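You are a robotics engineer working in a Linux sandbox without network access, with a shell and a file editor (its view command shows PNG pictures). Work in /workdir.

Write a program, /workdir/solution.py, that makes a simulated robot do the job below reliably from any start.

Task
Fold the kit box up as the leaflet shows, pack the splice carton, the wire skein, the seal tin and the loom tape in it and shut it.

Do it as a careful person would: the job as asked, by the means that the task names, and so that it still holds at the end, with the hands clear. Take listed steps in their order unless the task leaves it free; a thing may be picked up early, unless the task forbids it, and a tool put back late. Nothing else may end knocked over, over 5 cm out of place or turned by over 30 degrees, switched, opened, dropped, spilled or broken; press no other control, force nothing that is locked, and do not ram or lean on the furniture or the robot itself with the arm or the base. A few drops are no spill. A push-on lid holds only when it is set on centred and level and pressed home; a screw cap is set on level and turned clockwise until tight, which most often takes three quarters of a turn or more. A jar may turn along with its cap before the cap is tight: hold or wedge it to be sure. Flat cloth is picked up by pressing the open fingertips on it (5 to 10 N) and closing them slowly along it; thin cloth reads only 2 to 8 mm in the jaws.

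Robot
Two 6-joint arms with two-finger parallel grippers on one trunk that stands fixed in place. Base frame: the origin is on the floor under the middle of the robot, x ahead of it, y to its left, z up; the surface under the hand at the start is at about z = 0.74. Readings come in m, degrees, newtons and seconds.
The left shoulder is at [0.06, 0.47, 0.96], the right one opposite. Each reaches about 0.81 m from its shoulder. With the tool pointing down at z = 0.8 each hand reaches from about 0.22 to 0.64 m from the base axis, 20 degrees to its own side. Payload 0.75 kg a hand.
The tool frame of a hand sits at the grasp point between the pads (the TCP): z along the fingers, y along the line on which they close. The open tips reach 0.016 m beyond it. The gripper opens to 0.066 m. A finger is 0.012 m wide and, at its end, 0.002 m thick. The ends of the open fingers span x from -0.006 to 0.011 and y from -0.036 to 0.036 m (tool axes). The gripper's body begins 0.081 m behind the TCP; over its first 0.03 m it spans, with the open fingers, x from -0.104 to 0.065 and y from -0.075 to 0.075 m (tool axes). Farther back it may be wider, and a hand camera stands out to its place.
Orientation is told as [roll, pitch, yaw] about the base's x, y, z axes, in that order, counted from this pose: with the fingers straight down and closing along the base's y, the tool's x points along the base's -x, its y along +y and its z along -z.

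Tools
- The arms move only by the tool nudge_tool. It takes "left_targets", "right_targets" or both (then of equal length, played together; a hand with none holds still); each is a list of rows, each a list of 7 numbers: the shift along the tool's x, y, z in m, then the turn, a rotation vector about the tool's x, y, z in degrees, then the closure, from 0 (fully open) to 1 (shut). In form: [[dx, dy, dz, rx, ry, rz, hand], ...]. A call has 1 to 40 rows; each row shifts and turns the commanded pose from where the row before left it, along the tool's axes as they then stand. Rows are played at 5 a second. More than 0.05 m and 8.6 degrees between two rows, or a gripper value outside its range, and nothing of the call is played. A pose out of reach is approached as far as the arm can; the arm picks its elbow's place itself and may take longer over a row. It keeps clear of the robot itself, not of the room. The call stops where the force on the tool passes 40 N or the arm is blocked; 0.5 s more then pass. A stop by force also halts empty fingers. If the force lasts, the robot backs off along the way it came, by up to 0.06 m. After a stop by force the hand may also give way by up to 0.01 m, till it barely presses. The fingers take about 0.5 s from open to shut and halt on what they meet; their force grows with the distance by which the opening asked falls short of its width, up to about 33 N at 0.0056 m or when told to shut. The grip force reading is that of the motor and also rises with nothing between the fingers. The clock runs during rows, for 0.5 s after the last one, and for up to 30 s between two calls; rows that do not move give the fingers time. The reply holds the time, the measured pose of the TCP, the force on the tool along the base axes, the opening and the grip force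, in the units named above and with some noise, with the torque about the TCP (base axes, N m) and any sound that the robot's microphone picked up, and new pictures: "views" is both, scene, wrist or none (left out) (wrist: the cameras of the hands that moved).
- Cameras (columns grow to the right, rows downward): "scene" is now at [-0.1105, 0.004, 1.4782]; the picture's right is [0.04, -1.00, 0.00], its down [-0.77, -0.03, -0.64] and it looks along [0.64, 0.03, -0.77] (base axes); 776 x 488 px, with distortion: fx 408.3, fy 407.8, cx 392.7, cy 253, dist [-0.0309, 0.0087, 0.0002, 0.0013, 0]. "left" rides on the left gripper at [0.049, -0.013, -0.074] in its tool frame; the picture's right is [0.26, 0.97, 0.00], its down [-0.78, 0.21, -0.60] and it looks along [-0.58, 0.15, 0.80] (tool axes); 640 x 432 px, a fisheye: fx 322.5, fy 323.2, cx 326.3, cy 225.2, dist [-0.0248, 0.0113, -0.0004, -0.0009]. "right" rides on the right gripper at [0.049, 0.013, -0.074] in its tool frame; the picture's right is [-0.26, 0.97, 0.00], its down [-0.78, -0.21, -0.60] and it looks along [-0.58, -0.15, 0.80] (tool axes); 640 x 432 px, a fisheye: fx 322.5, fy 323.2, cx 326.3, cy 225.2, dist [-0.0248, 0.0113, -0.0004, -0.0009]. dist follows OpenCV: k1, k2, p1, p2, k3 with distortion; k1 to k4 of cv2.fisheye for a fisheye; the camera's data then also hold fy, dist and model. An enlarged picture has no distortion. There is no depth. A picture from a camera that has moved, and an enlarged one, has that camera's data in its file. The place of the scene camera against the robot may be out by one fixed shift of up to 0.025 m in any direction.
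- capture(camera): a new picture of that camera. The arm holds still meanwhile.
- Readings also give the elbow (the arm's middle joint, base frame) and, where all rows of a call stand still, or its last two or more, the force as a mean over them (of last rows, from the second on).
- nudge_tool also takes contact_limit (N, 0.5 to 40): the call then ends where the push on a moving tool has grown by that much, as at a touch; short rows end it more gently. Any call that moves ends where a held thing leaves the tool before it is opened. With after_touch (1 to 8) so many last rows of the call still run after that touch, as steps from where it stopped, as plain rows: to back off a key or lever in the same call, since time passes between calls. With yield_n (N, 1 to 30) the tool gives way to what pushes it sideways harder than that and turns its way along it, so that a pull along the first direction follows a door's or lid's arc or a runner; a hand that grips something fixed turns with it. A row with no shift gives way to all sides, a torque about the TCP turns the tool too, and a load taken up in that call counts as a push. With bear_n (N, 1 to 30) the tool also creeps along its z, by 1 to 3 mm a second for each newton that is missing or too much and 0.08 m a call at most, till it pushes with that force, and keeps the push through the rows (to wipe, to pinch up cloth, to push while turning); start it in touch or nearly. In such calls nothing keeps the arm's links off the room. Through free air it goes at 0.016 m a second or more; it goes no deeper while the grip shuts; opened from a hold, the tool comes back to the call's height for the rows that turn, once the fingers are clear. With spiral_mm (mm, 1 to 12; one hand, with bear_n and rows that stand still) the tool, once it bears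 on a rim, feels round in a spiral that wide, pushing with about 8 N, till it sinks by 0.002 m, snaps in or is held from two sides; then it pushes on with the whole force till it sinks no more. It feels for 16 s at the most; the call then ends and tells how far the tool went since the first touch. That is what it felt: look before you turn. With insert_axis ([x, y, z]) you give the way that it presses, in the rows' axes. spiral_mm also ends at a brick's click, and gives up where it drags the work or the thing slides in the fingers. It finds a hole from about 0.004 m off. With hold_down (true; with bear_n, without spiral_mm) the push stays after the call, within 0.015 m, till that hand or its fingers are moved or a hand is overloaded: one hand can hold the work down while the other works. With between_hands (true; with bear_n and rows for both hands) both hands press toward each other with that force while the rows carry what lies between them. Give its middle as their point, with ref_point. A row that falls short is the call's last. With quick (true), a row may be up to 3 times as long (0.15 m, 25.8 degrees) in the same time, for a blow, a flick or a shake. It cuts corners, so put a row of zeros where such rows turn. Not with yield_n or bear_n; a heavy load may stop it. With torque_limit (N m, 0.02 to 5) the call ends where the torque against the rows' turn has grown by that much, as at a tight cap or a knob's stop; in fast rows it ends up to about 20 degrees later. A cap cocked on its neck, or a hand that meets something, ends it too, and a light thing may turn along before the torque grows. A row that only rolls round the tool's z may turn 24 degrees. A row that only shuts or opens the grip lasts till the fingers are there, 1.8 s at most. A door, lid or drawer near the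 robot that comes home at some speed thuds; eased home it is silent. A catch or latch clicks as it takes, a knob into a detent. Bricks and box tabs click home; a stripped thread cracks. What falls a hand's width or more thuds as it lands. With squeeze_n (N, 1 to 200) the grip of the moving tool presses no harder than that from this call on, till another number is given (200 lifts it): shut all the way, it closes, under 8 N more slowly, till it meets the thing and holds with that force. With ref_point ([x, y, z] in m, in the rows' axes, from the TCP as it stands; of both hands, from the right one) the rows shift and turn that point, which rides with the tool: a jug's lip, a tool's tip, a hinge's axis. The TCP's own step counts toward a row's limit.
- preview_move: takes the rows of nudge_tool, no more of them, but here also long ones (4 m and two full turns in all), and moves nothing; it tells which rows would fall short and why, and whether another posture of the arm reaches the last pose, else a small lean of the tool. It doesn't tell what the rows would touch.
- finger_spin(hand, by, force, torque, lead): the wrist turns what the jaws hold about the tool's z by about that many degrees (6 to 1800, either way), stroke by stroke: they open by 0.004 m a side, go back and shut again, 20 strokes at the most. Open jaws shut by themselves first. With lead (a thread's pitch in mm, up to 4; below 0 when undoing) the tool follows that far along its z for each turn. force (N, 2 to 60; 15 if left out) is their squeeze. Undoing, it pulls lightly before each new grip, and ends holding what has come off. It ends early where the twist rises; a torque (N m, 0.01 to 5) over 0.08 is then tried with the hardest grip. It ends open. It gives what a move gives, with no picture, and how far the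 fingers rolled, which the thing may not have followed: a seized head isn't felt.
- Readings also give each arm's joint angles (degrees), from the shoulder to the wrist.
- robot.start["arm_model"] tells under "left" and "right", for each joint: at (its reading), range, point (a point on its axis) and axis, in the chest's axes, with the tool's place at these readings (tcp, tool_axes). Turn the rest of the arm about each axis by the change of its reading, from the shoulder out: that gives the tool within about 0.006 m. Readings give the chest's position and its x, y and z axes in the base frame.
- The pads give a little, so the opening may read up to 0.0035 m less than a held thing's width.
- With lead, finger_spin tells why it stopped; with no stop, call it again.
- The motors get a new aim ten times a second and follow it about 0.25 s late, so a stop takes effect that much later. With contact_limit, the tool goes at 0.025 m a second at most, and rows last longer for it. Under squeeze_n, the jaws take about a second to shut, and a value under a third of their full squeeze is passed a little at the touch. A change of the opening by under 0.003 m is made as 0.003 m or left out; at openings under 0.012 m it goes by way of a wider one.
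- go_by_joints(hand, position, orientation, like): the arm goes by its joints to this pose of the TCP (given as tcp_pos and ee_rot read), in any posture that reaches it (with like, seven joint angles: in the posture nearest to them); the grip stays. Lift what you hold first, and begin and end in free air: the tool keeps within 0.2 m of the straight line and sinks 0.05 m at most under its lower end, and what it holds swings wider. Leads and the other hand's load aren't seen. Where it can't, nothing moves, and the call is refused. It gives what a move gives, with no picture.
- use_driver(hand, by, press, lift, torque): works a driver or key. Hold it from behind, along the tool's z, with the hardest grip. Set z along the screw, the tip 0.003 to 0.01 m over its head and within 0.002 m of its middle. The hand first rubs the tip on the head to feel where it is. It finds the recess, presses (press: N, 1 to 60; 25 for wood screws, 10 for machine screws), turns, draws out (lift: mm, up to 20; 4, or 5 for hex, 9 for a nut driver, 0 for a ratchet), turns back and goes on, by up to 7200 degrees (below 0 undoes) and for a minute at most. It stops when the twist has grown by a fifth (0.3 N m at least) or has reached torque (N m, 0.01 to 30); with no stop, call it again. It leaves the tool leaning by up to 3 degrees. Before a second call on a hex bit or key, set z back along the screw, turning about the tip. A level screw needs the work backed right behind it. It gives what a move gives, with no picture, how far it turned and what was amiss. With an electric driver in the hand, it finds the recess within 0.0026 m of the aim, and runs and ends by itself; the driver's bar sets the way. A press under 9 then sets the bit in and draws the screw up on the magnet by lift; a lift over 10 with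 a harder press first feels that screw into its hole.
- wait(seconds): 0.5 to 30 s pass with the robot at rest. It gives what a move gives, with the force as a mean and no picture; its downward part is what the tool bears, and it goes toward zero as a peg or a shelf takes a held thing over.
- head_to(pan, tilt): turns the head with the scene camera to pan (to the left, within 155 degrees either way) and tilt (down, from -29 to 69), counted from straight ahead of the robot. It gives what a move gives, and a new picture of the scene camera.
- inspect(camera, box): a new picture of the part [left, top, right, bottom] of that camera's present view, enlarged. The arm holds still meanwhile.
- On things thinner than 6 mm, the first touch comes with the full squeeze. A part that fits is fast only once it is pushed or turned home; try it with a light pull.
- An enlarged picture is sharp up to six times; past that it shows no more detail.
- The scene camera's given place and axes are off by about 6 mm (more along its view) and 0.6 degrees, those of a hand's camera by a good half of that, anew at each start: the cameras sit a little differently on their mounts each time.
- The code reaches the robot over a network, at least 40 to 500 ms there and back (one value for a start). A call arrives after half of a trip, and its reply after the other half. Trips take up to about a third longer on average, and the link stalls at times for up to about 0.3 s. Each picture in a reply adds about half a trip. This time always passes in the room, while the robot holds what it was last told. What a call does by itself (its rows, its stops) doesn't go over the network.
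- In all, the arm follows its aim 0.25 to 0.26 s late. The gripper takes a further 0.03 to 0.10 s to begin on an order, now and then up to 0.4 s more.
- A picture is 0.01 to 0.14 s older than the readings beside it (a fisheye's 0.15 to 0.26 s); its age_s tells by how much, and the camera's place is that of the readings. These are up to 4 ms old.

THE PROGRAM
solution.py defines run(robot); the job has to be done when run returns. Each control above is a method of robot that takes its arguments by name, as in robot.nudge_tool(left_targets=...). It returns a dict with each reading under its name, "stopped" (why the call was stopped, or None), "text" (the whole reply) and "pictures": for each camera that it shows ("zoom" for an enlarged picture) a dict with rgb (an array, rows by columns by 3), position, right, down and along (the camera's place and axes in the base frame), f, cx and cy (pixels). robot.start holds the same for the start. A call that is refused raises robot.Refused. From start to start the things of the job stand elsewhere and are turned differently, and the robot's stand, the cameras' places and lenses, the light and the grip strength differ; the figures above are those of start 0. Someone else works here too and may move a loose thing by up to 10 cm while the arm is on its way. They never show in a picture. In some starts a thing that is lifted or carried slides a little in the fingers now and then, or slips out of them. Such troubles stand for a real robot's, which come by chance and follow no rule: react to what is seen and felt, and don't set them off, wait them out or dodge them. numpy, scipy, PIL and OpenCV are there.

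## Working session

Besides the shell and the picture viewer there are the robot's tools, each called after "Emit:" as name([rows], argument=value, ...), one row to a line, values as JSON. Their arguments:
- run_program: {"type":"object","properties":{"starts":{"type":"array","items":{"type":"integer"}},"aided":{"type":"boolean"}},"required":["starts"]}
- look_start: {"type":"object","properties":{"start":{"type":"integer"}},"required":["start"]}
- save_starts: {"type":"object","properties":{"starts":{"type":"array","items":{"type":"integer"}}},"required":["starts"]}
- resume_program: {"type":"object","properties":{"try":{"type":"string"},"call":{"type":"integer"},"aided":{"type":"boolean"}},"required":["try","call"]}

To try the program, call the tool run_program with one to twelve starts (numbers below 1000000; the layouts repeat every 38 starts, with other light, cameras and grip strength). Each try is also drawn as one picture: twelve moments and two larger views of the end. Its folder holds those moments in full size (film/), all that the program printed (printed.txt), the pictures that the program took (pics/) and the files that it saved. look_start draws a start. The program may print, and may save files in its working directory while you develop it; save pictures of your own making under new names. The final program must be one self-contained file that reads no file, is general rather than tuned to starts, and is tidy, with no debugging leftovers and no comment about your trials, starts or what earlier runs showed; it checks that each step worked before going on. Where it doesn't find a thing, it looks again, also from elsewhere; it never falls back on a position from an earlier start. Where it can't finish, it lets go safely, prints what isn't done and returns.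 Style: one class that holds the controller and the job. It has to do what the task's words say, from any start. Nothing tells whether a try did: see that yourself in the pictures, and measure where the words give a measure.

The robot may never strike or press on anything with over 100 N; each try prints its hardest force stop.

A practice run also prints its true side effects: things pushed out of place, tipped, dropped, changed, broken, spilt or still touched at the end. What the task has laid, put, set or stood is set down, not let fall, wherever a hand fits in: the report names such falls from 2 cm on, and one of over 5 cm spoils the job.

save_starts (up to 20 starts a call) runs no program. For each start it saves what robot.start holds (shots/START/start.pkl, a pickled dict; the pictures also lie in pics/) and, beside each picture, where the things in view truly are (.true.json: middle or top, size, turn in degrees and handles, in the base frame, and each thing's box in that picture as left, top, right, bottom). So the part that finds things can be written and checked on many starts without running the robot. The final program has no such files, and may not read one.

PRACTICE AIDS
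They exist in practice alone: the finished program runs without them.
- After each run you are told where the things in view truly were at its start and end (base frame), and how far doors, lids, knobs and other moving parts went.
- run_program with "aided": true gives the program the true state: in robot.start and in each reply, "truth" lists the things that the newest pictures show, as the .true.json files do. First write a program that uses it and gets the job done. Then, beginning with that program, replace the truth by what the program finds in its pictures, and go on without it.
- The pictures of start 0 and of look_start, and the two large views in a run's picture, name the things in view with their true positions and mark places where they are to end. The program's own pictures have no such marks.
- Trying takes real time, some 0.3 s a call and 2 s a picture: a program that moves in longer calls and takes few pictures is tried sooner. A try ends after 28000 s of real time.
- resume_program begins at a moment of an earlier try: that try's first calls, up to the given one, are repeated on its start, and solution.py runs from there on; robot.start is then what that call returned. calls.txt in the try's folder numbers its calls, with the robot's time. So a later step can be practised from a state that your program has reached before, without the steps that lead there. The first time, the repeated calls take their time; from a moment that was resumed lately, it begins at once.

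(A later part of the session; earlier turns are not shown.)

Emit:
run_program(starts=[2285,2295,2301,2306,2308,2309,2310,2311,2312,2314,2315,2317])

```text
start 2285: the program ran to its end; ended at 980 s after 436 calls; force stops 0; side effects: none; picture: runs/119_start2285/film.png
truly, at the start (base frame, m): kit box middle [0.375, -0.06, 0.741], turned -22.0 degrees; splice carton middle [0.526, -0.289, 0.75], turned 88.0 degrees; kit box inside top [0.375, -0.059, 0.743], turned -22.0 degrees; wire skein middle [0.395, 0.416, 0.749], turned 96.0 degrees; seal tin middle [0.443, -0.316, 0.749], turned 19.0 degrees; loom tape middle [0.343, -0.366, 0.749], turned -7.0 degrees; kit box left back ear middle [0.314, 0.095, 0.741], turned to 0.0 degrees (shut 90.0, open 0.0); kit box back wall middle [0.421, 0.051, 0.741], turned to -0.0 degrees (shut 90.0, open 0.0); kit box left side middle [0.268, -0.016, 0.741], turned to 0.0 degrees (shut 90.0, open 0.0); kit box left lid wing middle [0.369, 0.201, 0.741], turned to 0.0 degrees (shut 90.0, open 0.0); kit box lid middle [0.465, 0.158, 0.741], turned to 0.0 degrees (shut 90.0, open 0.0); kit box right back ear middle [0.527, 0.007, 0.741], turned to 0.0 degrees (shut 90.0, open 0.0); kit box inner wall middle [0.308, -0.222, 0.741], turned to 0.0 degrees (shut 90.0, open 0.0); kit box wall top middle [0.318, -0.197, 0.741], turned to -0.0 degrees (shut 90.0, open 0.0); kit box front wall middle [0.329, -0.172, 0.741], turned to -0.0 degrees (shut 90.0, open 0.0); kit box right side middle [0.482, -0.105, 0.741], turned to 0.0 degrees (shut 90.0, open 0.0)
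truly, at the end (base frame, m): kit box middle [0.407, -0.018, 0.741], turned 0.0 degrees; kit box inside top [0.407, -0.017, 0.743], turned 0.0 degrees; wire skein middle [0.369, 0.01, 0.752], turned 90.0 degrees; kit box wall top middle [0.408, -0.112, 0.79], turned to 88.5 degrees (shut 90.0, open 0.0); kit box front wall middle [0.408, -0.115, 0.766], turned to 89.4 degrees (shut 90.0, open 0.0); kit box inner wall middle [0.407, -0.108, 0.766], turned to 90.6 degrees (shut 90.0, open 0.0); kit box lid flap middle [0.407, -0.104, 0.764], turned to 86.2 degrees (shut 90.0, open 0.0); kit box left front ear middle [0.345, -0.112, 0.766], turned to 89.6 degrees (shut 90.0, open 0.0); kit box back wall middle [0.407, 0.079, 0.766], turned to 88.2 degrees (shut 90.0, open 0.0); kit box left back ear middle [0.342, 0.074, 0.766], turned to 90.2 degrees (shut 90.0, open 0.0)
truly, parts that move: kit box left back ear turns from 90 (shut) to 0 (open) degrees: 0 at the start, -29.1 to 162.6 on the way, 90.2 at the end; kit box back wall turns from 90 (shut) to 0 (open) degrees: -0 at the start, -0 to 90.6 on the way, 88.2 at the end; kit box left side turns from 90 (shut) to 0 (open) degrees: 0 at the start, 0 to 147 on the way, 89.3 at the end; kit box left lid wing turns from 90 (shut) to 0 (open) degrees: 0 at the start, -1.1 to 171 on the way, 96.3 at the end; kit box lid turns from 90 (shut) to 0 (open) degrees: 0 at the start, -2.5 to 93.7 on the way, 93.7 at the end; kit box right back ear turns from 90 (shut) to 0 (open) degrees: 0 at the start, -26.7 to 156 on the way, 90.4 at the end; kit box inner wall turns from 90 (shut) to 0 (open) degrees: 0 at the start, 0 to 109.4 on the way, 90.6 at the end; kit box wall top turns from 90 (shut) to 0 (open) degrees: -0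 at the start, -0.1 to 91.5 on the way, 88.5 at the end
The box is folded, packed and shut.

start 2295: the program ran to its end; ended at 1044 s after 446 calls; force stops 0; side effects: none; picture: runs/119_start2295/film.png
truly, at the start (base frame, m): kit box middle [0.415, -0.196, 0.741], turned 13.0 degrees; splice carton middle [0.522, -0.483, 0.75], turned 79.0 degrees; kit box inside top [0.415, -0.195, 0.743], turned 13.0 degrees; wire skein middle [0.361, 0.302, 0.749], turned -113.0 degrees; seal tin middle [0.627, -0.235, 0.749], turned 55.0 degrees; loom tape middle [0.382, -0.609, 0.749], turned 151.0 degrees; kit box left lid wing middle [0.258, 0.013, 0.741], turned to 0.0 degrees (shut 90.0, open 0.0); kit box left back ear middle [0.276, -0.105, 0.741], turned to 0.0 degrees (shut 90.0, open 0.0); kit box lid middle [0.362, 0.034, 0.741], turned to 0.0 degrees (shut 90.0, open 0.0); kit box back wall middle [0.388, -0.079, 0.741], turned to -0.0 degrees (shut 90.0, open 0.0); kit box left side middle [0.303, -0.222, 0.741], turned to 0.0 degrees (shut 90.0, open 0.0); kit box lid flap middle [0.337, 0.142, 0.741], turned to 0.0 degrees (shut 90.0, open 0.0); kit box inner wall middle [0.455, -0.367, 0.741], turned to 0.0 degrees (shut 90.0, open 0.0); kit box right lid wing middle [0.464, 0.061, 0.741], turned to 0.0 degrees (shut 90.0, open 0.0); kit box wall top middle [0.449, -0.341, 0.741], turned to 0.0 degrees (shut 90.0, open 0.0); kit box right back ear middle [0.501, -0.053, 0.741], turned to 0.0 degrees (shut 90.0, open 0.0)
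truly, at the end (base frame, m): kit box middle [0.402, -0.032, 0.741], turned -2.0 degrees; kit box inside top [0.402, -0.03, 0.743], turned -2.0 degrees; wire skein middle [0.36, 0.004, 0.752], turned 88.0 degrees; kit box wall top middle [0.399, -0.125, 0.79], turned to 87.0 degrees (shut 90.0, open 0.0); kit box front wall middle [0.399, -0.128, 0.766], turned to 89.4 degrees (shut 90.0, open 0.0); kit box inner wall middle [0.399, -0.121, 0.766], turned to 92.1 degrees (shut 90.0, open 0.0); kit box lid flap middle [0.4, -0.117, 0.764], turned to 86.9 degrees (shut 90.0, open 0.0); kit box left front ear middle [0.337, -0.123, 0.766], turned to 89.6 degrees (shut 90.0, open 0.0); kit box back wall middle [0.405, 0.066, 0.766], turned to 88.8 degrees (shut 90.0, open 0.0); kit box left back ear middle [0.34, 0.063, 0.766], turned to 91.2 degrees (shut 90.0, open 0.0); kit box lid middle [0.402, -0.026, 0.786], turned to 93.1 degrees (shut 90.0, open 0.0)
truly, parts that move: kit box left lid wing turns from 90 (shut) to 0 (open) degrees: 0 at the start, -0.5 to 172 on the way, 97.5 at the end; kit box left back ear turns from 90 (shut) to 0 (open) degrees: 0 at the start, -20.7 to 162.4 on the way, 91.2 at the end; kit box lid turns from 90 (shut) to 0 (open) degrees: 0 at the start, -3 to 93.1 on the way, 93.1 at the end; kit box back wall turns from 90 (shut) to 0 (open) degrees: -0 at the start, -0 to 90.6 on the way, 88.8 at the end; kit box left side turns from 90 (shut) to 0 (open) degrees: 0 at the start, 0 to 143.5 on the way, 89.1 at the end; kit box lid flap turns from 90 (shut) to 0 (open) degrees: 0 at the start, -2.1 to 117.9 on the way, 86.9 at the end; kit box inner wall turns from 90 (shut) to 0 (open) degrees: 0 at the start, 0 to 110.9 on the way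, 92.1 at the end; kit box right lid wing turns from 90 (shut) to 0 (open) degrees: 0 at the start, 0 to 172 on the way, 97.2 at the end
Trouble in packing the things: a move was cut short (stopped in row 6 (right hand): the held thing left the tool; the commanded pose is now the measured one).
The box is folded, packed and shut.

start 2301: the program ran to its end; ended at 896 s after 410 calls; force stops 0; side effects: none; picture: runs/119_start2301/film.png
truly, at the start (base frame, m): kit box middle [0.327, -0.159, 0.741], turned -28.0 degrees; splice carton middle [0.49, -0.349, 0.75], turned -126.0 degrees; kit box inside top [0.328, -0.157, 0.743], turned -28.0 degrees; wire skein middle [0.536, 0.314, 0.749], turned -116.0 degrees; seal tin middle [0.526, -0.443, 0.749], turned 67.0 degrees; loom tape middle [0.345, -0.418, 0.749], turned 129.0 degrees; kit box right front ear middle [0.372, -0.321, 0.741], turned to -0.0 degrees (shut 90.0, open 0.0); kit box left back ear middle [0.282, 0.002, 0.741], turned to 0.0 degrees (shut 90.0, open 0.0); kit box inner wall middle [0.245, -0.313, 0.741], turned to 0.0 degrees (shut 90.0, open 0.0); kit box wall top middle [0.258, -0.289, 0.741], turned to -0.0 degrees (shut 90.0, open 0.0); kit box front wall middle [0.27, -0.265, 0.741], turned to -0.0 degrees (shut 90.0, open 0.0); kit box back wall middle [0.384, -0.052, 0.741], turned to -0.0 degrees (shut 90.0, open 0.0); kit box left lid wing middle [0.346, 0.102, 0.741], turned to 0.0 degrees (shut 90.0, open 0.0); kit box left side middle [0.225, -0.104, 0.741], turned to 0.0 degrees (shut 90.0, open 0.0); kit box right side middle [0.429, -0.213, 0.741], turned to 0.0 degrees (shut 90.0, open 0.0); kit box lid middle [0.438, 0.05, 0.741], turned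 to 0.0 degrees (shut 90.0, open 0.0)
truly, at the end (base frame, m): kit box middle [0.401, -0.028, 0.741], turned -1.0 degrees; kit box inside top [0.401, -0.026, 0.743], turned -1.0 degrees; wire skein middle [0.359, 0.002, 0.752], turned 90.0 degrees; kit box wall top middle [0.4, -0.121, 0.79], turned to 86.2 degrees (shut 90.0, open 0.0); kit box front wall middle [0.4, -0.125, 0.766], turned to 89.4 degrees (shut 90.0, open 0.0); kit box inner wall middle [0.4, -0.117, 0.766], turned to 93.0 degrees (shut 90.0, open 0.0); kit box lid flap middle [0.4, -0.113, 0.77], turned to 87.3 degrees (shut 90.0, open 0.0); kit box left front ear middle [0.337, -0.12, 0.766], turned to 89.6 degrees (shut 90.0, open 0.0); kit box back wall middle [0.402, 0.07, 0.766], turned to 87.5 degrees (shut 90.0, open 0.0); kit box left back ear middle [0.337, 0.066, 0.766], turned to 90.4 degrees (shut 90.0, open 0.0)
truly, parts that move: kit box right front ear turns from 90 (shut) to 0 (open) degrees: -0 at the start, -25.6 to 153.7 on the way, 89.6 at the end; kit box left back ear turns from 90 (shut) to 0 (open) degrees: 0 at the start, -28.9 to 162.4 on the way, 90.4 at the end; kit box inner wall turns from 90 (shut) to 0 (open) degrees: 0 at the start, 0 to 110.1 on the way, 93 at the end; kit box wall top turns from 90 (shut) to 0 (open) degrees: -0 at the start, -0.2 to 90.3 on the way, 86.2 at the end; kit box front wall turns from 90 (shut) to 0 (open) degrees: -0 at the start, -0 to 92.3 on the way, 89.4 at the end; kit box back wall turns from 90 (shut) to 0 (open) degrees: -0 at the start, -0 to 90.6 on the way, 87.5 at the end; kit box left lid wing turns from 90 (shut) to 0 (open) degrees: 0 at the start, -0.3 to 171.9 on the way, 96.7 at the end; kit box left side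 turns from 90 (shut) to 0 (open) degrees: 0 at the start, 0 to 147 on the way, 89.2 at the end
The box is folded, packed and shut.

start 2306: the program ran to its end; ended at 806 s after 399 calls; force stops 0; side effects: none; picture: runs/119_start2306/film.png
truly, at the start (base frame, m): kit box middle [0.365, -0.099, 0.741], turned 3.0 degrees; splice carton middle [0.522, -0.453, 0.75], turned 77.0 degrees; kit box inside top [0.365, -0.097, 0.743], turned 3.0 degrees; wire skein middle [0.402, 0.375, 0.749], turned -18.0 degrees; seal tin middle [0.585, -0.361, 0.749], turned 167.0 degrees; loom tape middle [0.312, -0.395, 0.749], turned -90.0 degrees; kit box left back ear middle [0.243, 0.015, 0.741], turned to 0.0 degrees (shut 90.0, open 0.0); kit box back wall middle [0.359, 0.022, 0.741], turned to -0.0 degrees (shut 90.0, open 0.0); kit box left lid wing middle [0.247, 0.135, 0.741], turned to 0.0 degrees (shut 90.0, open 0.0); kit box left side middle [0.249, -0.105, 0.741], turned to 0.0 degrees (shut 90.0, open 0.0); kit box lid middle [0.353, 0.137, 0.741], turned to 0.0 degrees (shut 90.0, open 0.0); kit box inner wall middle [0.374, -0.274, 0.741], turned to 0.0 degrees (shut 90.0, open 0.0); kit box wall top middle [0.372, -0.247, 0.741], turned to -0.0 degrees (shut 90.0, open 0.0); kit box front wall middle [0.371, -0.22, 0.741], turned to -0.0 degrees (shut 90.0, open 0.0); kit box left front ear middle [0.256, -0.227, 0.741], turned to -0.0 degrees (shut 90.0, open 0.0); kit box right back ear middle [0.474, 0.027, 0.741], turned to 0.0 degrees (shut 90.0, open 0.0)
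truly, at the end (base frame, m): kit box middle [0.407, -0.028, 0.741], turned 0.0 degrees; kit box inside top [0.407, -0.027, 0.743], turned 0.0 degrees; wire skein middle [0.364, 0.001, 0.752], turned -91.0 degrees; kit box wall top middle [0.406, -0.122, 0.79], turned to 88.3 degrees (shut 90.0, open 0.0); kit box front wall middle [0.406, -0.125, 0.766], turned to 89.4 degrees (shut 90.0, open 0.0); kit box inner wall middle [0.406, -0.118, 0.766], turned to 90.8 degrees (shut 90.0, open 0.0); kit box lid flap middle [0.406, -0.114, 0.764], turned to 85.8 degrees (shut 90.0, open 0.0); kit box left front ear middle [0.344, -0.121, 0.766], turned to 89.6 degrees (shut 90.0, open 0.0); kit box back wall middle [0.408, 0.069, 0.766], turned to 87.8 degrees (shut 90.0, open 0.0); kit box left back ear middle [0.343, 0.065, 0.766], turned to 89.8 degrees (shut 90.0, open 0.0)
truly, parts that move: kit box left back ear turns from 90 (shut) to 0 (open) degrees: 0 at the start, -14.4 to 161.1 on the way, 89.8 at the end; kit box back wall turns from 90 (shut) to 0 (open) degrees: -0 at the start, -0 to 90.6 on the way, 87.8 at the end; kit box left lid wing turns from 90 (shut) to 0 (open) degrees: 0 at the start, 0 to 171.1 on the way, 95.9 at the end; kit box left side turns from 90 (shut) to 0 (open) degrees: 0 at the start, 0 to 141.4 on the way, 89.2 at the end; kit box lid turns from 90 (shut) to 0 (open) degrees: 0 at the start, -3.1 to 94 on the way, 94 at the end; kit box inner wall turns from 90 (shut) to 0 (open) degrees: 0 at the start, 0 to 109.3 on the way, 90.8 at the end; kit box wall top turns from 90 (shut) to 0 (open) degrees: -0 at the start, -0.1 to 91.3 on the way, 88.3 at the end; kit box front wall turns from 90 (shut) to 0 (open) degrees: -0 at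 the start, -0 to 93.1 on the way, 89.4 at the end
The box is folded, packed and shut.

start 2308: the program ran to its end; ended at 801 s after 399 calls; force stops 0; side effects: none; picture: runs/119_start2308/film.png
truly, at the start (base frame, m): kit box middle [0.442, -0.145, 0.741], turned 1.0 degrees; splice carton middle [0.615, -0.229, 0.75], turned -100.0 degrees; kit box inside top [0.442, -0.144, 0.743], turned 1.0 degrees; wire skein middle [0.453, 0.33, 0.749], turned -85.0 degrees; seal tin middle [0.414, -0.513, 0.749], turned 64.0 degrees; loom tape middle [0.559, -0.406, 0.749], turned 152.0 degrees; kit box inner wall middle [0.445, -0.32, 0.741], turned to 0.0 degrees (shut 90.0, open 0.0); kit box wall top middle [0.445, -0.293, 0.741], turned to -0.0 degrees (shut 90.0, open 0.0); kit box left front ear middle [0.329, -0.27, 0.741], turned to -0.0 degrees (shut 90.0, open 0.0); kit box front wall middle [0.444, -0.266, 0.741], turned to -0.0 degrees (shut 90.0, open 0.0); kit box left back ear middle [0.324, -0.027, 0.741], turned to 0.0 degrees (shut 90.0, open 0.0); kit box left lid wing middle [0.331, 0.092, 0.741], turned to 0.0 degrees (shut 90.0, open 0.0); kit box right front ear middle [0.56, -0.265, 0.741], turned to -0.0 degrees (shut 90.0, open 0.0); kit box back wall middle [0.439, -0.025, 0.741], turned to -0.0 degrees (shut 90.0, open 0.0); kit box lid middle [0.437, 0.091, 0.741], turned to 0.0 degrees (shut 90.0, open 0.0); kit box left side middle [0.326, -0.148, 0.741], turned to 0.0 degrees (shut 90.0, open 0.0)
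truly, at the end (base frame, m): kit box middle [0.402, -0.031, 0.741], turned -2.0 degrees; kit box inside top [0.402, -0.03, 0.743], turned -2.0 degrees; wire skein middle [0.359, 0.001, 0.752], turned -92.0 degrees; seal tin middle [0.377, -0.074, 0.752], turned 148.0 degrees; loom tape middle [0.444, -0.068, 0.752], turned -125.0 degrees; kit box wall top middle [0.399, -0.125, 0.79], turned to 87.6 degrees (shut 90.0, open 0.0); kit box front wall middle [0.398, -0.128, 0.766], turned to 89.4 degrees (shut 90.0, open 0.0); kit box inner wall middle [0.399, -0.121, 0.766], turned to 91.5 degrees (shut 90.0, open 0.0); kit box lid flap middle [0.399, -0.117, 0.763], turned to 87.4 degrees (shut 90.0, open 0.0); kit box left front ear middle [0.336, -0.123, 0.766], turned to 89.6 degrees (shut 90.0, open 0.0); kit box back wall middle [0.405, 0.066, 0.766], turned to 89.4 degrees (shut 90.0, open 0.0); kit box left back ear middle [0.34, 0.063, 0.766], turned to 91.7 degrees (shut 90.0, open 0.0); kit box lid middle [0.402, -0.026, 0.786], turned to 92.7 degrees (shut 90.0, open 0.0)
truly, parts that move: kit box inner wall turns from 90 (shut) to 0 (open) degrees: 0 at the start, 0 to 111.7 on the way, 91.5 at the end; kit box wall top turns from 90 (shut) to 0 (open) degrees: -0 at the start, -0.1 to 92.8 on the way, 87.6 at the end; kit box left front ear turns from 90 (shut) to 0 (open) degrees: -0 at the start, -18.2 to 157.6 on the way, 89.6 at the end; kit box front wall turns from 90 (shut) to 0 (open) degrees: -0 at the start, -0 to 93.5 on the way, 89.4 at the end; kit box left back ear turns from 90 (shut) to 0 (open) degrees: 0 at the start, -16.7 to 162.5 on the way, 91.7 at the end; kit box left lid wing turns from 90 (shut) to 0 (open) degrees: 0 at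 the start, 0 to 171 on the way, 95.2 at the end; kit box right front ear turns from 90 (shut) to 0 (open) degrees: -0 at the start, -25.4 to 152.1 on the way, 89.6 at the end; kit box back wall turns from 90 (shut) to 0 (open) degrees: -0 at the start, -0 to 90.6 on the way, 89.4 at the end
The box is folded, packed and shut.

start 2309: the program ran to its end; ended at 842 s after 400 calls; force stops 0; side effects: none; picture: runs/119_start2309/film.png
truly, at the start (base frame, m): kit box middle [0.383, -0.171, 0.741], turned 33.0 degrees; splice carton middle [0.416, -0.509, 0.75], turned -22.0 degrees; kit box inside top [0.382, -0.17, 0.743], turned 33.0 degrees; wire skein middle [0.438, 0.319, 0.749], turned 127.0 degrees; seal tin middle [0.32, -0.429, 0.749], turned 58.0 degrees; loom tape middle [0.526, -0.46, 0.749], turned -24.0 degrees; kit box back wall middle [0.317, -0.07, 0.741], turned to -0.0 degrees (shut 90.0, open 0.0); kit box lid middle [0.254, 0.027, 0.741], turned to 0.0 degrees (shut 90.0, open 0.0); kit box left lid wing middle [0.163, -0.029, 0.741], turned to 0.0 degrees (shut 90.0, open 0.0); kit box left back ear middle [0.221, -0.134, 0.741], turned to 0.0 degrees (shut 90.0, open 0.0); kit box right lid wing middle [0.34, 0.087, 0.741], turned to 0.0 degrees (shut 90.0, open 0.0); kit box right back ear middle [0.414, -0.007, 0.741], turned to 0.0 degrees (shut 90.0, open 0.0); kit box left front ear middle [0.354, -0.337, 0.741], turned to -0.0 degrees (shut 90.0, open 0.0); kit box lid flap middle [0.193, 0.119, 0.741], turned to 0.0 degrees (shut 90.0, open 0.0); kit box left side middle [0.287, -0.234, 0.741], turned to 0.0 degrees (shut 90.0, open 0.0); kit box right side middle [0.48, -0.108, 0.741], turned to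 0.0 degrees (shut 90.0, open 0.0)
truly, at the end (base frame, m): kit box middle [0.406, -0.024, 0.741], turned 1.0 degrees; kit box inside top [0.406, -0.022, 0.743], turned 1.0 degrees; wire skein middle [0.363, 0.009, 0.752], turned 91.0 degrees; kit box wall top middle [0.408, -0.117, 0.79], turned to 87.9 degrees (shut 90.0, open 0.0); kit box front wall middle [0.408, -0.12, 0.766], turned to 89.4 degrees (shut 90.0, open 0.0); kit box inner wall middle [0.408, -0.113, 0.766], turned to 91.3 degrees (shut 90.0, open 0.0); kit box left front ear middle [0.346, -0.118, 0.766], turned to 89.6 degrees (shut 90.0, open 0.0); kit box lid flap middle [0.408, -0.109, 0.765], turned to 86.5 degrees (shut 90.0, open 0.0); kit box back wall middle [0.404, 0.074, 0.766], turned to 88.3 degrees (shut 90.0, open 0.0); kit box left back ear middle [0.34, 0.068, 0.766], turned to 90.2 degrees (shut 90.0, open 0.0)
truly, parts that move: kit box back wall turns from 90 (shut) to 0 (open) degrees: -0 at the start, -0 to 90.6 on the way, 88.3 at the end; kit box lid turns from 90 (shut) to 0 (open) degrees: 0 at the start, -2.3 to 93.4 on the way, 93.4 at the end; kit box left lid wing turns from 90 (shut) to 0 (open) degrees: 0 at the start, -0.2 to 171.3 on the way, 95.8 at the end; kit box left back ear turns from 90 (shut) to 0 (open) degrees: 0 at the start, -26 to 162.1 on the way, 90.2 at the end; kit box right lid wing turns from 90 (shut) to 0 (open) degrees: 0 at the start, 0 to 171 on the way, 95.6 at the end; kit box right back ear turns from 90 (shut) to 0 (open) degrees: 0 at the start, -23.6 to 154 on the way, 90.5 at the end; kit box left front ear turns from 90 (shut) to 0 (open) degrees: -0 at the start, -26.6 to 153.7 on the way, 89.6 at the end; kit box lid flap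 turns from 90 (shut) to 0 (open) degrees: 0 at the start, -3.6 to 115.8 on the way, 86.5 at the end
The box is folded, packed and shut.

start 2310: the program ran to its end; ended at 889 s after 435 calls; force stops 1, the hardest at 40 N; side effects: none; picture: runs/119_start2310/film.png
truly, at the start (base frame, m): kit box middle [0.327, -0.114, 0.741], turned -6.0 degrees; splice carton middle [0.374, -0.444, 0.75], turned 18.0 degrees; kit box inside top [0.327, -0.112, 0.743], turned -6.0 degrees; wire skein middle [0.288, 0.317, 0.749], turned 159.0 degrees; seal tin middle [0.55, -0.256, 0.749], turned 22.0 degrees; loom tape middle [0.509, -0.523, 0.749], turned 70.0 degrees; kit box back wall middle [0.338, 0.007, 0.741], turned to -0.0 degrees (shut 90.0, open 0.0); kit box right back ear middle [0.453, -0.005, 0.741], turned to 0.0 degrees (shut 90.0, open 0.0); kit box lid middle [0.349, 0.122, 0.741], turned to 0.0 degrees (shut 90.0, open 0.0); kit box left back ear middle [0.223, 0.017, 0.741], turned to 0.0 degrees (shut 90.0, open 0.0); kit box right lid wing middle [0.455, 0.115, 0.741], turned to 0.0 degrees (shut 90.0, open 0.0); kit box left lid wing middle [0.244, 0.135, 0.741], turned to 0.0 degrees (shut 90.0, open 0.0); kit box right side middle [0.442, -0.125, 0.741], turned to 0.0 degrees (shut 90.0, open 0.0); kit box left side middle [0.212, -0.102, 0.741], turned to 0.0 degrees (shut 90.0, open 0.0); kit box inner wall middle [0.31, -0.288, 0.741], turned to 0.0 degrees (shut 90.0, open 0.0); kit box wall top middle [0.312, -0.261, 0.741], turned to -0.0 degrees (shut 90.0, open 0.0)
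truly, at the end (base frame, m): kit box middle [0.411, -0.029, 0.741], turned 0.0 degrees; kit box inside top [0.411, -0.028, 0.743], turned 0.0 degrees; wire skein middle [0.366, 0.002, 0.752], turned 90.0 degrees; kit box wall top middle [0.411, -0.123, 0.79], turned to 87.2 degrees (shut 90.0, open 0.0); kit box front wall middle [0.411, -0.126, 0.766], turned to 89.4 degrees (shut 90.0, open 0.0); kit box inner wall middle [0.411, -0.119, 0.766], turned to 91.9 degrees (shut 90.0, open 0.0); kit box left front ear middle [0.348, -0.123, 0.766], turned to 89.6 degrees (shut 90.0, open 0.0); kit box lid flap middle [0.411, -0.115, 0.763], turned to 85.8 degrees (shut 90.0, open 0.0); kit box back wall middle [0.411, 0.068, 0.766], turned to 88.1 degrees (shut 90.0, open 0.0); kit box left back ear middle [0.347, 0.064, 0.766], turned to 90.1 degrees (shut 90.0, open 0.0); kit box lid middle [0.411, -0.023, 0.786], turned to 94.0 degrees (shut 90.0, open 0.0)
truly, parts that move: kit box back wall turns from 90 (shut) to 0 (open) degrees: -0 at the start, -0 to 90.6 on the way, 88.1 at the end; kit box right back ear turns from 90 (shut) to 0 (open) degrees: 0 at the start, -25.2 to 152.7 on the way, 90.3 at the end; kit box lid turns from 90 (shut) to 0 (open) degrees: 0 at the start, -2.5 to 94 on the way, 94 at the end; kit box left back ear turns from 90 (shut) to 0 (open) degrees: 0 at the start, -14.9 to 163.9 on the way, 90.1 at the end; kit box right lid wing turns from 90 (shut) to 0 (open) degrees: 0 at the start, 0 to 172 on the way, 96.2 at the end; kit box left lid wing turns from 90 (shut) to 0 (open) degrees: 0 at the start, 0 to 172 on the way, 96.7 at the end; kit box right side turns from 90 (shut) to 0 (open) degrees: 0 at the start, 0 to 145.3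 on the way, 89.5 at the end; kit box left side turns from 90 (shut) to 0 (open) degrees: 0 at the start, 0 to 141.7 on the way, 89.2 at the end
Trouble in rolling the front wall over its ears: the far front ear is caught.
Trouble in rolling the front wall over its ears: a move was cut short (stopped in row 5 (right hand): the force on the tool passed its limit at 40 N (the readings are from after the stop); the commanded pose is now the measured one).
The box is folded, packed and shut.

start 2311: the program ran to its end; ended at 876 s after 426 calls; force stops 0; side effects: none; picture: runs/119_start2311/film.png
truly, at the start (base frame, m): kit box middle [0.451, -0.024, 0.741], turned -8.0 degrees; splice carton middle [0.64, -0.117, 0.75], turned -78.0 degrees; kit box inside top [0.451, -0.022, 0.743], turned -8.0 degrees; wire skein middle [0.503, 0.432, 0.749], turned -124.0 degrees; seal tin middle [0.451, -0.295, 0.749], turned 120.0 degrees; loom tape middle [0.573, -0.319, 0.749], turned 100.0 degrees; kit box left back ear middle [0.354, 0.112, 0.741], turned to 0.0 degrees (shut 90.0, open 0.0); kit box inner wall middle [0.425, -0.197, 0.741], turned to 0.0 degrees (shut 90.0, open 0.0); kit box wall top middle [0.429, -0.17, 0.741], turned to -0.0 degrees (shut 90.0, open 0.0); kit box left front ear middle [0.319, -0.128, 0.741], turned to -0.0 degrees (shut 90.0, open 0.0); kit box front wall middle [0.433, -0.143, 0.741], turned to -0.0 degrees (shut 90.0, open 0.0); kit box left side middle [0.337, -0.007, 0.741], turned to 0.0 degrees (shut 90.0, open 0.0); kit box left lid wing middle [0.382, 0.229, 0.741], turned to 0.0 degrees (shut 90.0, open 0.0); kit box back wall middle [0.469, 0.096, 0.741], turned to -0.0 degrees (shut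 90.0, open 0.0); kit box lid middle [0.486, 0.21, 0.741], turned to 0.0 degrees (shut 90.0, open 0.0); kit box right front ear middle [0.547, -0.162, 0.741], turned to -0.0 degrees (shut 90.0, open 0.0)
truly, at the end (base frame, m): kit box middle [0.401, -0.027, 0.741], turned -1.0 degrees; kit box inside top [0.401, -0.026, 0.743], turned -1.0 degrees; wire skein middle [0.358, 0.006, 0.752], turned 89.0 degrees; kit box wall top middle [0.4, -0.121, 0.79], turned to 87.7 degrees (shut 90.0, open 0.0); kit box front wall middle [0.4, -0.124, 0.766], turned to 89.4 degrees (shut 90.0, open 0.0); kit box inner wall middle [0.4, -0.117, 0.766], turned to 91.5 degrees (shut 90.0, open 0.0); kit box lid flap middle [0.4, -0.113, 0.763], turned to 86.7 degrees (shut 90.0, open 0.0); kit box left front ear middle [0.337, -0.12, 0.766], turned to 89.6 degrees (shut 90.0, open 0.0); kit box back wall middle [0.403, 0.07, 0.766], turned to 88.8 degrees (shut 90.0, open 0.0); kit box left back ear middle [0.338, 0.067, 0.766], turned to 90.9 degrees (shut 90.0, open 0.0)
truly, parts that move: kit box left back ear turns from 90 (shut) to 0 (open) degrees: 0 at the start, -27.9 to 161.3 on the way, 90.9 at the end; kit box inner wall turns from 90 (shut) to 0 (open) degrees: 0 at the start, 0 to 111.1 on the way, 91.5 at the end; kit box wall top turns from 90 (shut) to 0 (open) degrees: -0 at the start, -0.2 to 97.6 on the way, 87.7 at the end; kit box left front ear turns from 90 (shut) to 0 (open) degrees: -0 at the start, -27.9 to 156.3 on the way, 89.6 at the end; kit box front wall turns from 90 (shut) to 0 (open) degrees: -0 at the start, -0 to 91.8 on the way, 89.4 at the end; kit box left side turns from 90 (shut) to 0 (open) degrees: 0 at the start, 0 to 146.5 on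 the way, 89.2 at the end; kit box left lid wing turns from 90 (shut) to 0 (open) degrees: 0 at the start, -0.4 to 172 on the way, 96.4 at the end; kit box back wall turns from 90 (shut) to 0 (open) degrees: -0 at the start, -0 to 90.6 on the way, 88.8 at the end
The box is folded, packed and shut.

start 2312: the program ran to its end; ended at 841 s after 418 calls; force stops 0; side effects: none; picture: runs/119_start2312/film.png
truly, at the start (base frame, m): kit box middle [0.39, -0.128, 0.741], turned -1.0 degrees; splice carton middle [0.564, -0.489, 0.75], turned -103.0 degrees; kit box inside top [0.39, -0.126, 0.743], turned -1.0 degrees; wire skein middle [0.47, 0.317, 0.749], turned -15.0 degrees; seal tin middle [0.58, -0.332, 0.749], turned -10.0 degrees; loom tape middle [0.456, -0.4, 0.749], turned 140.0 degrees; kit box back wall middle [0.393, -0.007, 0.741], turned to -0.0 degrees (shut 90.0, open 0.0); kit box left back ear middle [0.277, -0.005, 0.741], turned to 0.0 degrees (shut 90.0, open 0.0); kit box lid middle [0.395, 0.109, 0.741], turned to 0.0 degrees (shut 90.0, open 0.0); kit box left lid wing middle [0.289, 0.114, 0.741], turned to 0.0 degrees (shut 90.0, open 0.0); kit box inner wall middle [0.386, -0.303, 0.741], turned to 0.0 degrees (shut 90.0, open 0.0); kit box wall top middle [0.387, -0.276, 0.741], turned to -0.0 degrees (shut 90.0, open 0.0); kit box left front ear middle [0.272, -0.248, 0.741], turned to -0.0 degrees (shut 90.0, open 0.0); kit box front wall middle [0.388, -0.248, 0.741], turned to -0.0 degrees (shut 90.0, open 0.0); kit box right back ear middle [0.508, -0.01, 0.741], turned to 0.0 degrees (shut 90.0, open 0.0); kit box right lid wing middle [0.501, 0.11, 0.741], turned to 0.0 degrees (shut 90.0,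 open 0.0)
truly, at the end (base frame, m): kit box middle [0.402, -0.033, 0.741], turned -1.0 degrees; kit box inside top [0.402, -0.031, 0.743], turned -1.0 degrees; wire skein middle [0.354, -0.002, 0.752], turned -90.0 degrees; kit box wall top middle [0.401, -0.126, 0.79], turned to 88.3 degrees (shut 90.0, open 0.0); kit box front wall middle [0.401, -0.129, 0.766], turned to 89.4 degrees (shut 90.0, open 0.0); kit box inner wall middle [0.401, -0.122, 0.766], turned to 90.8 degrees (shut 90.0, open 0.0); kit box lid flap middle [0.401, -0.118, 0.763], turned to 86.0 degrees (shut 90.0, open 0.0); kit box left front ear middle [0.339, -0.125, 0.766], turned to 89.6 degrees (shut 90.0, open 0.0); kit box back wall middle [0.404, 0.065, 0.766], turned to 88.2 degrees (shut 90.0, open 0.0); kit box left back ear middle [0.339, 0.061, 0.766], turned to 90.4 degrees (shut 90.0, open 0.0); kit box lid middle [0.402, -0.026, 0.786], turned to 93.8 degrees (shut 90.0, open 0.0)
truly, parts that move: kit box back wall turns from 90 (shut) to 0 (open) degrees: -0 at the start, -0 to 90.6 on the way, 88.2 at the end; kit box left back ear turns from 90 (shut) to 0 (open) degrees: 0 at the start, -20.8 to 162.3 on the way, 90.4 at the end; kit box lid turns from 90 (shut) to 0 (open) degrees: 0 at the start, -2.6 to 93.8 on the way, 93.8 at the end; kit box left lid wing turns from 90 (shut) to 0 (open) degrees: 0 at the start, -0.5 to 170.7 on the way, 95.2 at the end; kit box inner wall turns from 90 (shut) to 0 (open) degrees: 0 at the start, 0 to 110.5 on the way, 90.8 at the end; kit box wall top turns from 90 (shut) to 0 (open) degrees: -0 at the start, -0.1 to 96.5 on the way, 88.3 at the end; kit box left front ear turns from 90 (shut) to 0 (open) degrees: -0 at the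 start, -22.2 to 155.1 on the way, 89.6 at the end; kit box front wall turns from 90 (shut) to 0 (open) degrees: -0 at the start, -0 to 92.7 on the way, 89.4 at the end
The box is folded, packed and shut.

start 2314: the program ran to its end; ended at 939 s after 416 calls; force stops 0; side effects: none; picture: runs/119_start2314/film.png
truly, at the start (base frame, m): kit box middle [0.371, -0.182, 0.741], turned -15.0 degrees; splice carton middle [0.413, -0.577, 0.75], turned -175.0 degrees; kit box inside top [0.371, -0.18, 0.743], turned -15.0 degrees; wire skein middle [0.405, 0.285, 0.749], turned -22.0 degrees; seal tin middle [0.613, -0.371, 0.749], turned 125.0 degrees; loom tape middle [0.41, -0.466, 0.749], turned -89.0 degrees; kit box left back ear middle [0.291, -0.035, 0.741], turned to 0.0 degrees (shut 90.0, open 0.0); kit box left side middle [0.259, -0.151, 0.741], turned to 0.0 degrees (shut 90.0, open 0.0); kit box back wall middle [0.403, -0.065, 0.741], turned to -0.0 degrees (shut 90.0, open 0.0); kit box left lid wing middle [0.332, 0.077, 0.741], turned to 0.0 degrees (shut 90.0, open 0.0); kit box lid middle [0.433, 0.046, 0.741], turned to 0.0 degrees (shut 90.0, open 0.0); kit box left front ear middle [0.227, -0.269, 0.741], turned to -0.0 degrees (shut 90.0, open 0.0); kit box right back ear middle [0.514, -0.096, 0.741], turned to 0.0 degrees (shut 90.0, open 0.0); kit box inner wall middle [0.325, -0.351, 0.741], turned to 0.0 degrees (shut 90.0, open 0.0); kit box front wall middle [0.339, -0.298, 0.741], turned to -0.0 degrees (shut 90.0, open 0.0); kit box right side middle [0.483, -0.212, 0.741], turned to 0.0 degrees (shut 90.0, open 0.0)
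truly, at the end (base frame, m): kit box middle [0.406, -0.033, 0.741], turned -1.0 degrees; kit box inside top [0.406, -0.032, 0.743], turned -1.0 degrees; wire skein middle [0.361, 0.002, 0.752], turned -91.0 degrees; kit box wall top middle [0.404, -0.127, 0.79], turned to 88.0 degrees (shut 90.0, open 0.0); kit box front wall middle [0.404, -0.13, 0.766], turned to 89.4 degrees (shut 90.0, open 0.0); kit box inner wall middle [0.404, -0.123, 0.766], turned to 91.1 degrees (shut 90.0, open 0.0); kit box lid flap middle [0.404, -0.119, 0.763], turned to 86.7 degrees (shut 90.0, open 0.0); kit box left front ear middle [0.341, -0.126, 0.766], turned to 89.6 degrees (shut 90.0, open 0.0); kit box back wall middle [0.407, 0.064, 0.766], turned to 88.8 degrees (shut 90.0, open 0.0); kit box left back ear middle [0.343, 0.061, 0.766], turned to 91.2 degrees (shut 90.0, open 0.0); leaflet middle [0.797, -0.247, 0.873], turned -90.0 degrees; kit box lid middle [0.406, -0.027, 0.786], turned to 93.3 degrees (shut 90.0, open 0.0)
truly, parts that move: kit box left back ear turns from 90 (shut) to 0 (open) degrees: 0 at the start, -20.6 to 162 on the way, 91.2 at the end; kit box left side turns from 90 (shut) to 0 (open) degrees: 0 at the start, 0 to 143.5 on the way, 89.1 at the end; kit box back wall turns from 90 (shut) to 0 (open) degrees: -0 at the start, -0 to 90.6 on the way, 88.8 at the end; kit box left lid wing turns from 90 (shut) to 0 (open) degrees: 0 at the start, 0 to 171 on the way, 96.2 at the end; kit box lid turns from 90 (shut) to 0 (open) degrees: 0 at the start, -2.8 to 93.3 on the way, 93.3 at the end; kit box left front ear turns from 90 (shut) to 0 (open) degrees: -0 at the start, -22 to 153.9 on the way, 89.6 at the end; kit box right back ear turns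 from 90 (shut) to 0 (open) degrees: 0 at the start, -27.9 to 152 on the way, 91.1 at the end; kit box inner wall turns from 90 (shut) to 0 (open) degrees: 0 at the start, 0 to 110.5 on the way, 91.1 at the end
The box is folded, packed and shut.

start 2315: the program ran to its end; ended at 816 s after 401 calls; force stops 0; side effects: none; picture: runs/119_start2315/film.png
truly, at the start (base frame, m): kit box middle [0.44, -0.114, 0.741], turned -4.0 degrees; splice carton middle [0.511, -0.424, 0.75], turned 142.0 degrees; kit box inside top [0.44, -0.112, 0.743], turned -4.0 degrees; wire skein middle [0.313, 0.323, 0.749], turned -143.0 degrees; seal tin middle [0.42, -0.502, 0.749], turned -36.0 degrees; loom tape middle [0.351, -0.402, 0.749], turned 164.0 degrees; kit box inner wall middle [0.427, -0.289, 0.741], turned to 0.0 degrees (shut 90.0, open 0.0); kit box wall top middle [0.429, -0.262, 0.741], turned to -0.0 degrees (shut 90.0, open 0.0); kit box front wall middle [0.431, -0.234, 0.741], turned to -0.0 degrees (shut 90.0, open 0.0); kit box left back ear middle [0.334, 0.014, 0.741], turned to 0.0 degrees (shut 90.0, open 0.0); kit box right front ear middle [0.546, -0.245, 0.741], turned to -0.0 degrees (shut 90.0, open 0.0); kit box left side middle [0.325, -0.105, 0.741], turned to 0.0 degrees (shut 90.0, open 0.0); kit box left front ear middle [0.316, -0.228, 0.741], turned to -0.0 degrees (shut 90.0, open 0.0); kit box left lid wing middle [0.353, 0.133, 0.741], turned to 0.0 degrees (shut 90.0, open 0.0); kit box back wall middle [0.449, 0.006, 0.741], turned to -0.0 degrees (shut 90.0, open 0.0); kit box lid middle [0.458, 0.122, 0.741], turned to 0.0 degrees (shut 90.0, open 0.0)
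truly, at the end (base frame, m): kit box middle [0.412, -0.022, 0.741], turned 0.0 degrees; kit box inside top [0.412, -0.021, 0.743], turned 0.0 degrees; wire skein middle [0.367, 0.005, 0.752], turned 90.0 degrees; kit box wall top middle [0.412, -0.116, 0.79], turned to 87.1 degrees (shut 90.0, open 0.0); kit box front wall middle [0.412, -0.119, 0.766], turned to 89.4 degrees (shut 90.0, open 0.0); kit box inner wall middle [0.412, -0.112, 0.766], turned to 92.1 degrees (shut 90.0, open 0.0); kit box left front ear middle [0.349, -0.115, 0.766], turned to 89.6 degrees (shut 90.0, open 0.0); kit box lid flap middle [0.412, -0.108, 0.764], turned to 86.1 degrees (shut 90.0, open 0.0); leaflet middle [0.713, -0.203, 0.873], turned -88.0 degrees; kit box back wall middle [0.412, 0.075, 0.766], turned to 88.1 degrees (shut 90.0, open 0.0); kit box left back ear middle [0.348, 0.071, 0.766], turned to 90.3 degrees (shut 90.0, open 0.0)
truly, parts that move: kit box inner wall turns from 90 (shut) to 0 (open) degrees: 0 at the start, 0 to 109.1 on the way, 92.1 at the end; kit box wall top turns from 90 (shut) to 0 (open) degrees: -0 at the start, -0.1 to 96.6 on the way, 87.1 at the end; kit box front wall turns from 90 (shut) to 0 (open) degrees: -0 at the start, -0 to 93 on the way, 89.4 at the end; kit box left back ear turns from 90 (shut) to 0 (open) degrees: 0 at the start, -23 to 162.9 on the way, 90.3 at the end; kit box right front ear turns from 90 (shut) to 0 (open) degrees: -0 at the start, -24.4 to 152.4 on the way, 89.6 at the end; kit box left side turns from 90 (shut) to 0 (open) degrees: 0 at the start, 0 to 144.4 on the way, 89.1 at the end; kit box left front ear turns from 90 (shut) to 0 (open) degrees: -0 at the start, -24.1 to 155 on the way, 89.6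 at the end; kit box left lid wing turns from 90 (shut) to 0 (open) degrees: 0 at the start, 0 to 170.9 on the way, 95.5 at the end
The box is folded, packed and shut.

start 2317: the program ran to its end; ended at 877 s after 440 calls; force stops 0; side effects: none; picture: runs/119_start2317/film.png
truly, at the start (base frame, m): kit box middle [0.395, 0.014, 0.741], turned 18.0 degrees; splice carton middle [0.518, -0.354, 0.75], turned -178.0 degrees; kit box inside top [0.394, 0.015, 0.743], turned 18.0 degrees; wire skein middle [0.379, 0.452, 0.749], turned 125.0 degrees; seal tin middle [0.453, -0.256, 0.749], turned -32.0 degrees; loom tape middle [0.3, -0.228, 0.749], turned 21.0 degrees; kit box back wall middle [0.357, 0.128, 0.741], turned to -0.0 degrees (shut 90.0, open 0.0); kit box right back ear middle [0.467, 0.164, 0.741], turned to 0.0 degrees (shut 90.0, open 0.0); kit box right side middle [0.505, 0.05, 0.741], turned to 0.0 degrees (shut 90.0, open 0.0); kit box lid middle [0.321, 0.238, 0.741], turned to 0.0 degrees (shut 90.0, open 0.0); kit box left back ear middle [0.248, 0.092, 0.741], turned to 0.0 degrees (shut 90.0, open 0.0); kit box right lid wing middle [0.421, 0.274, 0.741], turned to 0.0 degrees (shut 90.0, open 0.0); kit box left side middle [0.285, -0.022, 0.741], turned to 0.0 degrees (shut 90.0, open 0.0); kit box inner wall middle [0.449, -0.153, 0.741], turned to 0.0 degrees (shut 90.0, open 0.0); kit box left lid wing middle [0.22, 0.208, 0.741], turned to 0.0 degrees (shut 90.0, open 0.0); kit box wall top middle [0.441, -0.127, 0.741], turned to 0.0 degrees (shut 90.0, open 0.0)
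truly, at the end (base frame, m): kit box middle [0.402, -0.028, 0.741], turned 0.0 degrees; kit box inside top [0.402, -0.026, 0.743], turned 0.0 degrees; wire skein middle [0.359, 0.001, 0.752], turned 90.0 degrees; kit box wall top middle [0.403, -0.121, 0.79], turned to 86.6 degrees (shut 90.0, open 0.0); kit box front wall middle [0.403, -0.125, 0.766], turned to 89.4 degrees (shut 90.0, open 0.0); kit box inner wall middle [0.403, -0.118, 0.766], turned to 92.6 degrees (shut 90.0, open 0.0); kit box lid flap middle [0.403, -0.114, 0.765], turned to 86.9 degrees (shut 90.0, open 0.0); kit box left front ear middle [0.34, -0.122, 0.766], turned to 89.6 degrees (shut 90.0, open 0.0); kit box back wall middle [0.402, 0.069, 0.766], turned to 88.4 degrees (shut 90.0, open 0.0); kit box left back ear middle [0.337, 0.065, 0.766], turned to 90.6 degrees (shut 90.0, open 0.0)
truly, parts that move: kit box back wall turns from 90 (shut) to 0 (open) degrees: -0 at the start, -0.1 to 90.6 on the way, 88.4 at the end; kit box right back ear turns from 90 (shut) to 0 (open) degrees: 0 at the start, -25.2 to 153.3 on the way, 90.8 at the end; kit box right side turns from 90 (shut) to 0 (open) degrees: 0 at the start, 0 to 145.2 on the way, 89.4 at the end; kit box lid turns from 90 (shut) to 0 (open) degrees: 0 at the start, -2.8 to 93 on the way, 93 at the end; kit box left back ear turns from 90 (shut) to 0 (open) degrees: 0 at the start, -13.3 to 162.6 on the way, 90.6 at the end; kit box right lid wing turns from 90 (shut) to 0 (open) degrees: 0 at the start, 0 to 172 on the way, 96.3 at the end; kit box left side turns from 90 (shut) to 0 (open) degrees: 0 at the start, 0 to 140.8 on the way, 89.2 at the end; kit box inner wall turns from 90 (shut) to 0 (open) degrees: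 0 at the start, 0 to 113.2 on the way, 92.6 at the end
The box is folded, packed and shut.
```

```bash
cd /workdir && cp solution.py dev/final_v2.py && cat dev/ends.py && python3 dev/ends.py 119 && python3 -c "
from PIL import Image; print(Image.open('dev/m.png').size)"; ls runs/119_start2295 runs/119_start2310; grep -n -i -E "left the tool|thud|stopped|passed its" runs/119_start*/calls.txt | cut -c1-300 | head -30; head -c 900 runs/119_start2310/calls.txt
```

```text
import glob,sys,cv2,numpy as np
T=[]
for r in sys.argv[1:]:
  for d in sorted(glob.glob(f'/workdir/runs/{r}_start*')):
    P=sorted(glob.glob(d+'/pics/*.png')+glob.glob(d+'/pics/*.jpg'))[-2:]
    t=np.hstack([cv2.resize(cv2.imread(p),w,interpolation=cv2.INTER_AREA) for p,w in zip(P,((300,200),(200,200)))])
    cv2.putText(t,d.split('start')[-1],(4,20),0,.7,(255,255,255),2); T.append(t)
while len(T)%3: T.append(T[0]*0)
cv2.imwrite('/workdir/dev/m.png',np.vstack([np.hstack(T[i:i+3]) for i in range(0,len(T),3)]))
(1500, 800)
runs/119_start2295:
calls.txt
film
film.png
pics
printed.txt
solution.py

runs/119_start2310:
calls.txt
film
film.png
pics
printed.txt
solution.py
1 3.2 s nudge_tool
2 4.3 s head_to
3 6.1 s inspect
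4 9.0 s nudge_tool
5 11.2 s nudge_tool
6 13.6 s nudge_tool
7 16.4 s nudge_tool
8 19.0 s nudge_tool
9 21.0 s nudge_tool
10 24.4 s nudge_tool
11 27.4 s nudge_tool
12 29.6 s nudge_tool
13 32.8 s nudge_tool
14 35.4 s nudge_tool
15 38.5 s inspect
16 38.9 s inspect
17 39.1 s inspect
18 41.7 s nudge_tool
19 43.3 s nudge_tool
20 44.9 s nudge_tool
21 47.7 s nudge_tool
22 50.7 s nudge_tool
23 52.0 s nudge_tool
24 53.4 s nudge_tool
25 55.0 s nudge_tool
26 57.4 s nudge_tool
27 60.1 s nudge_tool
28 62.0 s nudge_tool
29 63.7 s nudge_tool
30 66.1 s nudge_tool
31 68.2 s nudge_tool
32 69.4 s nudge_tool
33 70.8 s nudge_tool
34 72.4 s nudge_tool
35 74.3 s nudge_tool
36 74.4 s inspect
37 77.3 s nudge_tool
38 78.9 s nudge_tool
39 80.3 s nudge_tool
40 83.3 s nudge_tool
41 85.0 s nudge_tool
42 87.4 s nudge_tool
43 90.6 s nudge_tool
44 92.5 s nudge_tool
45 94.3
```

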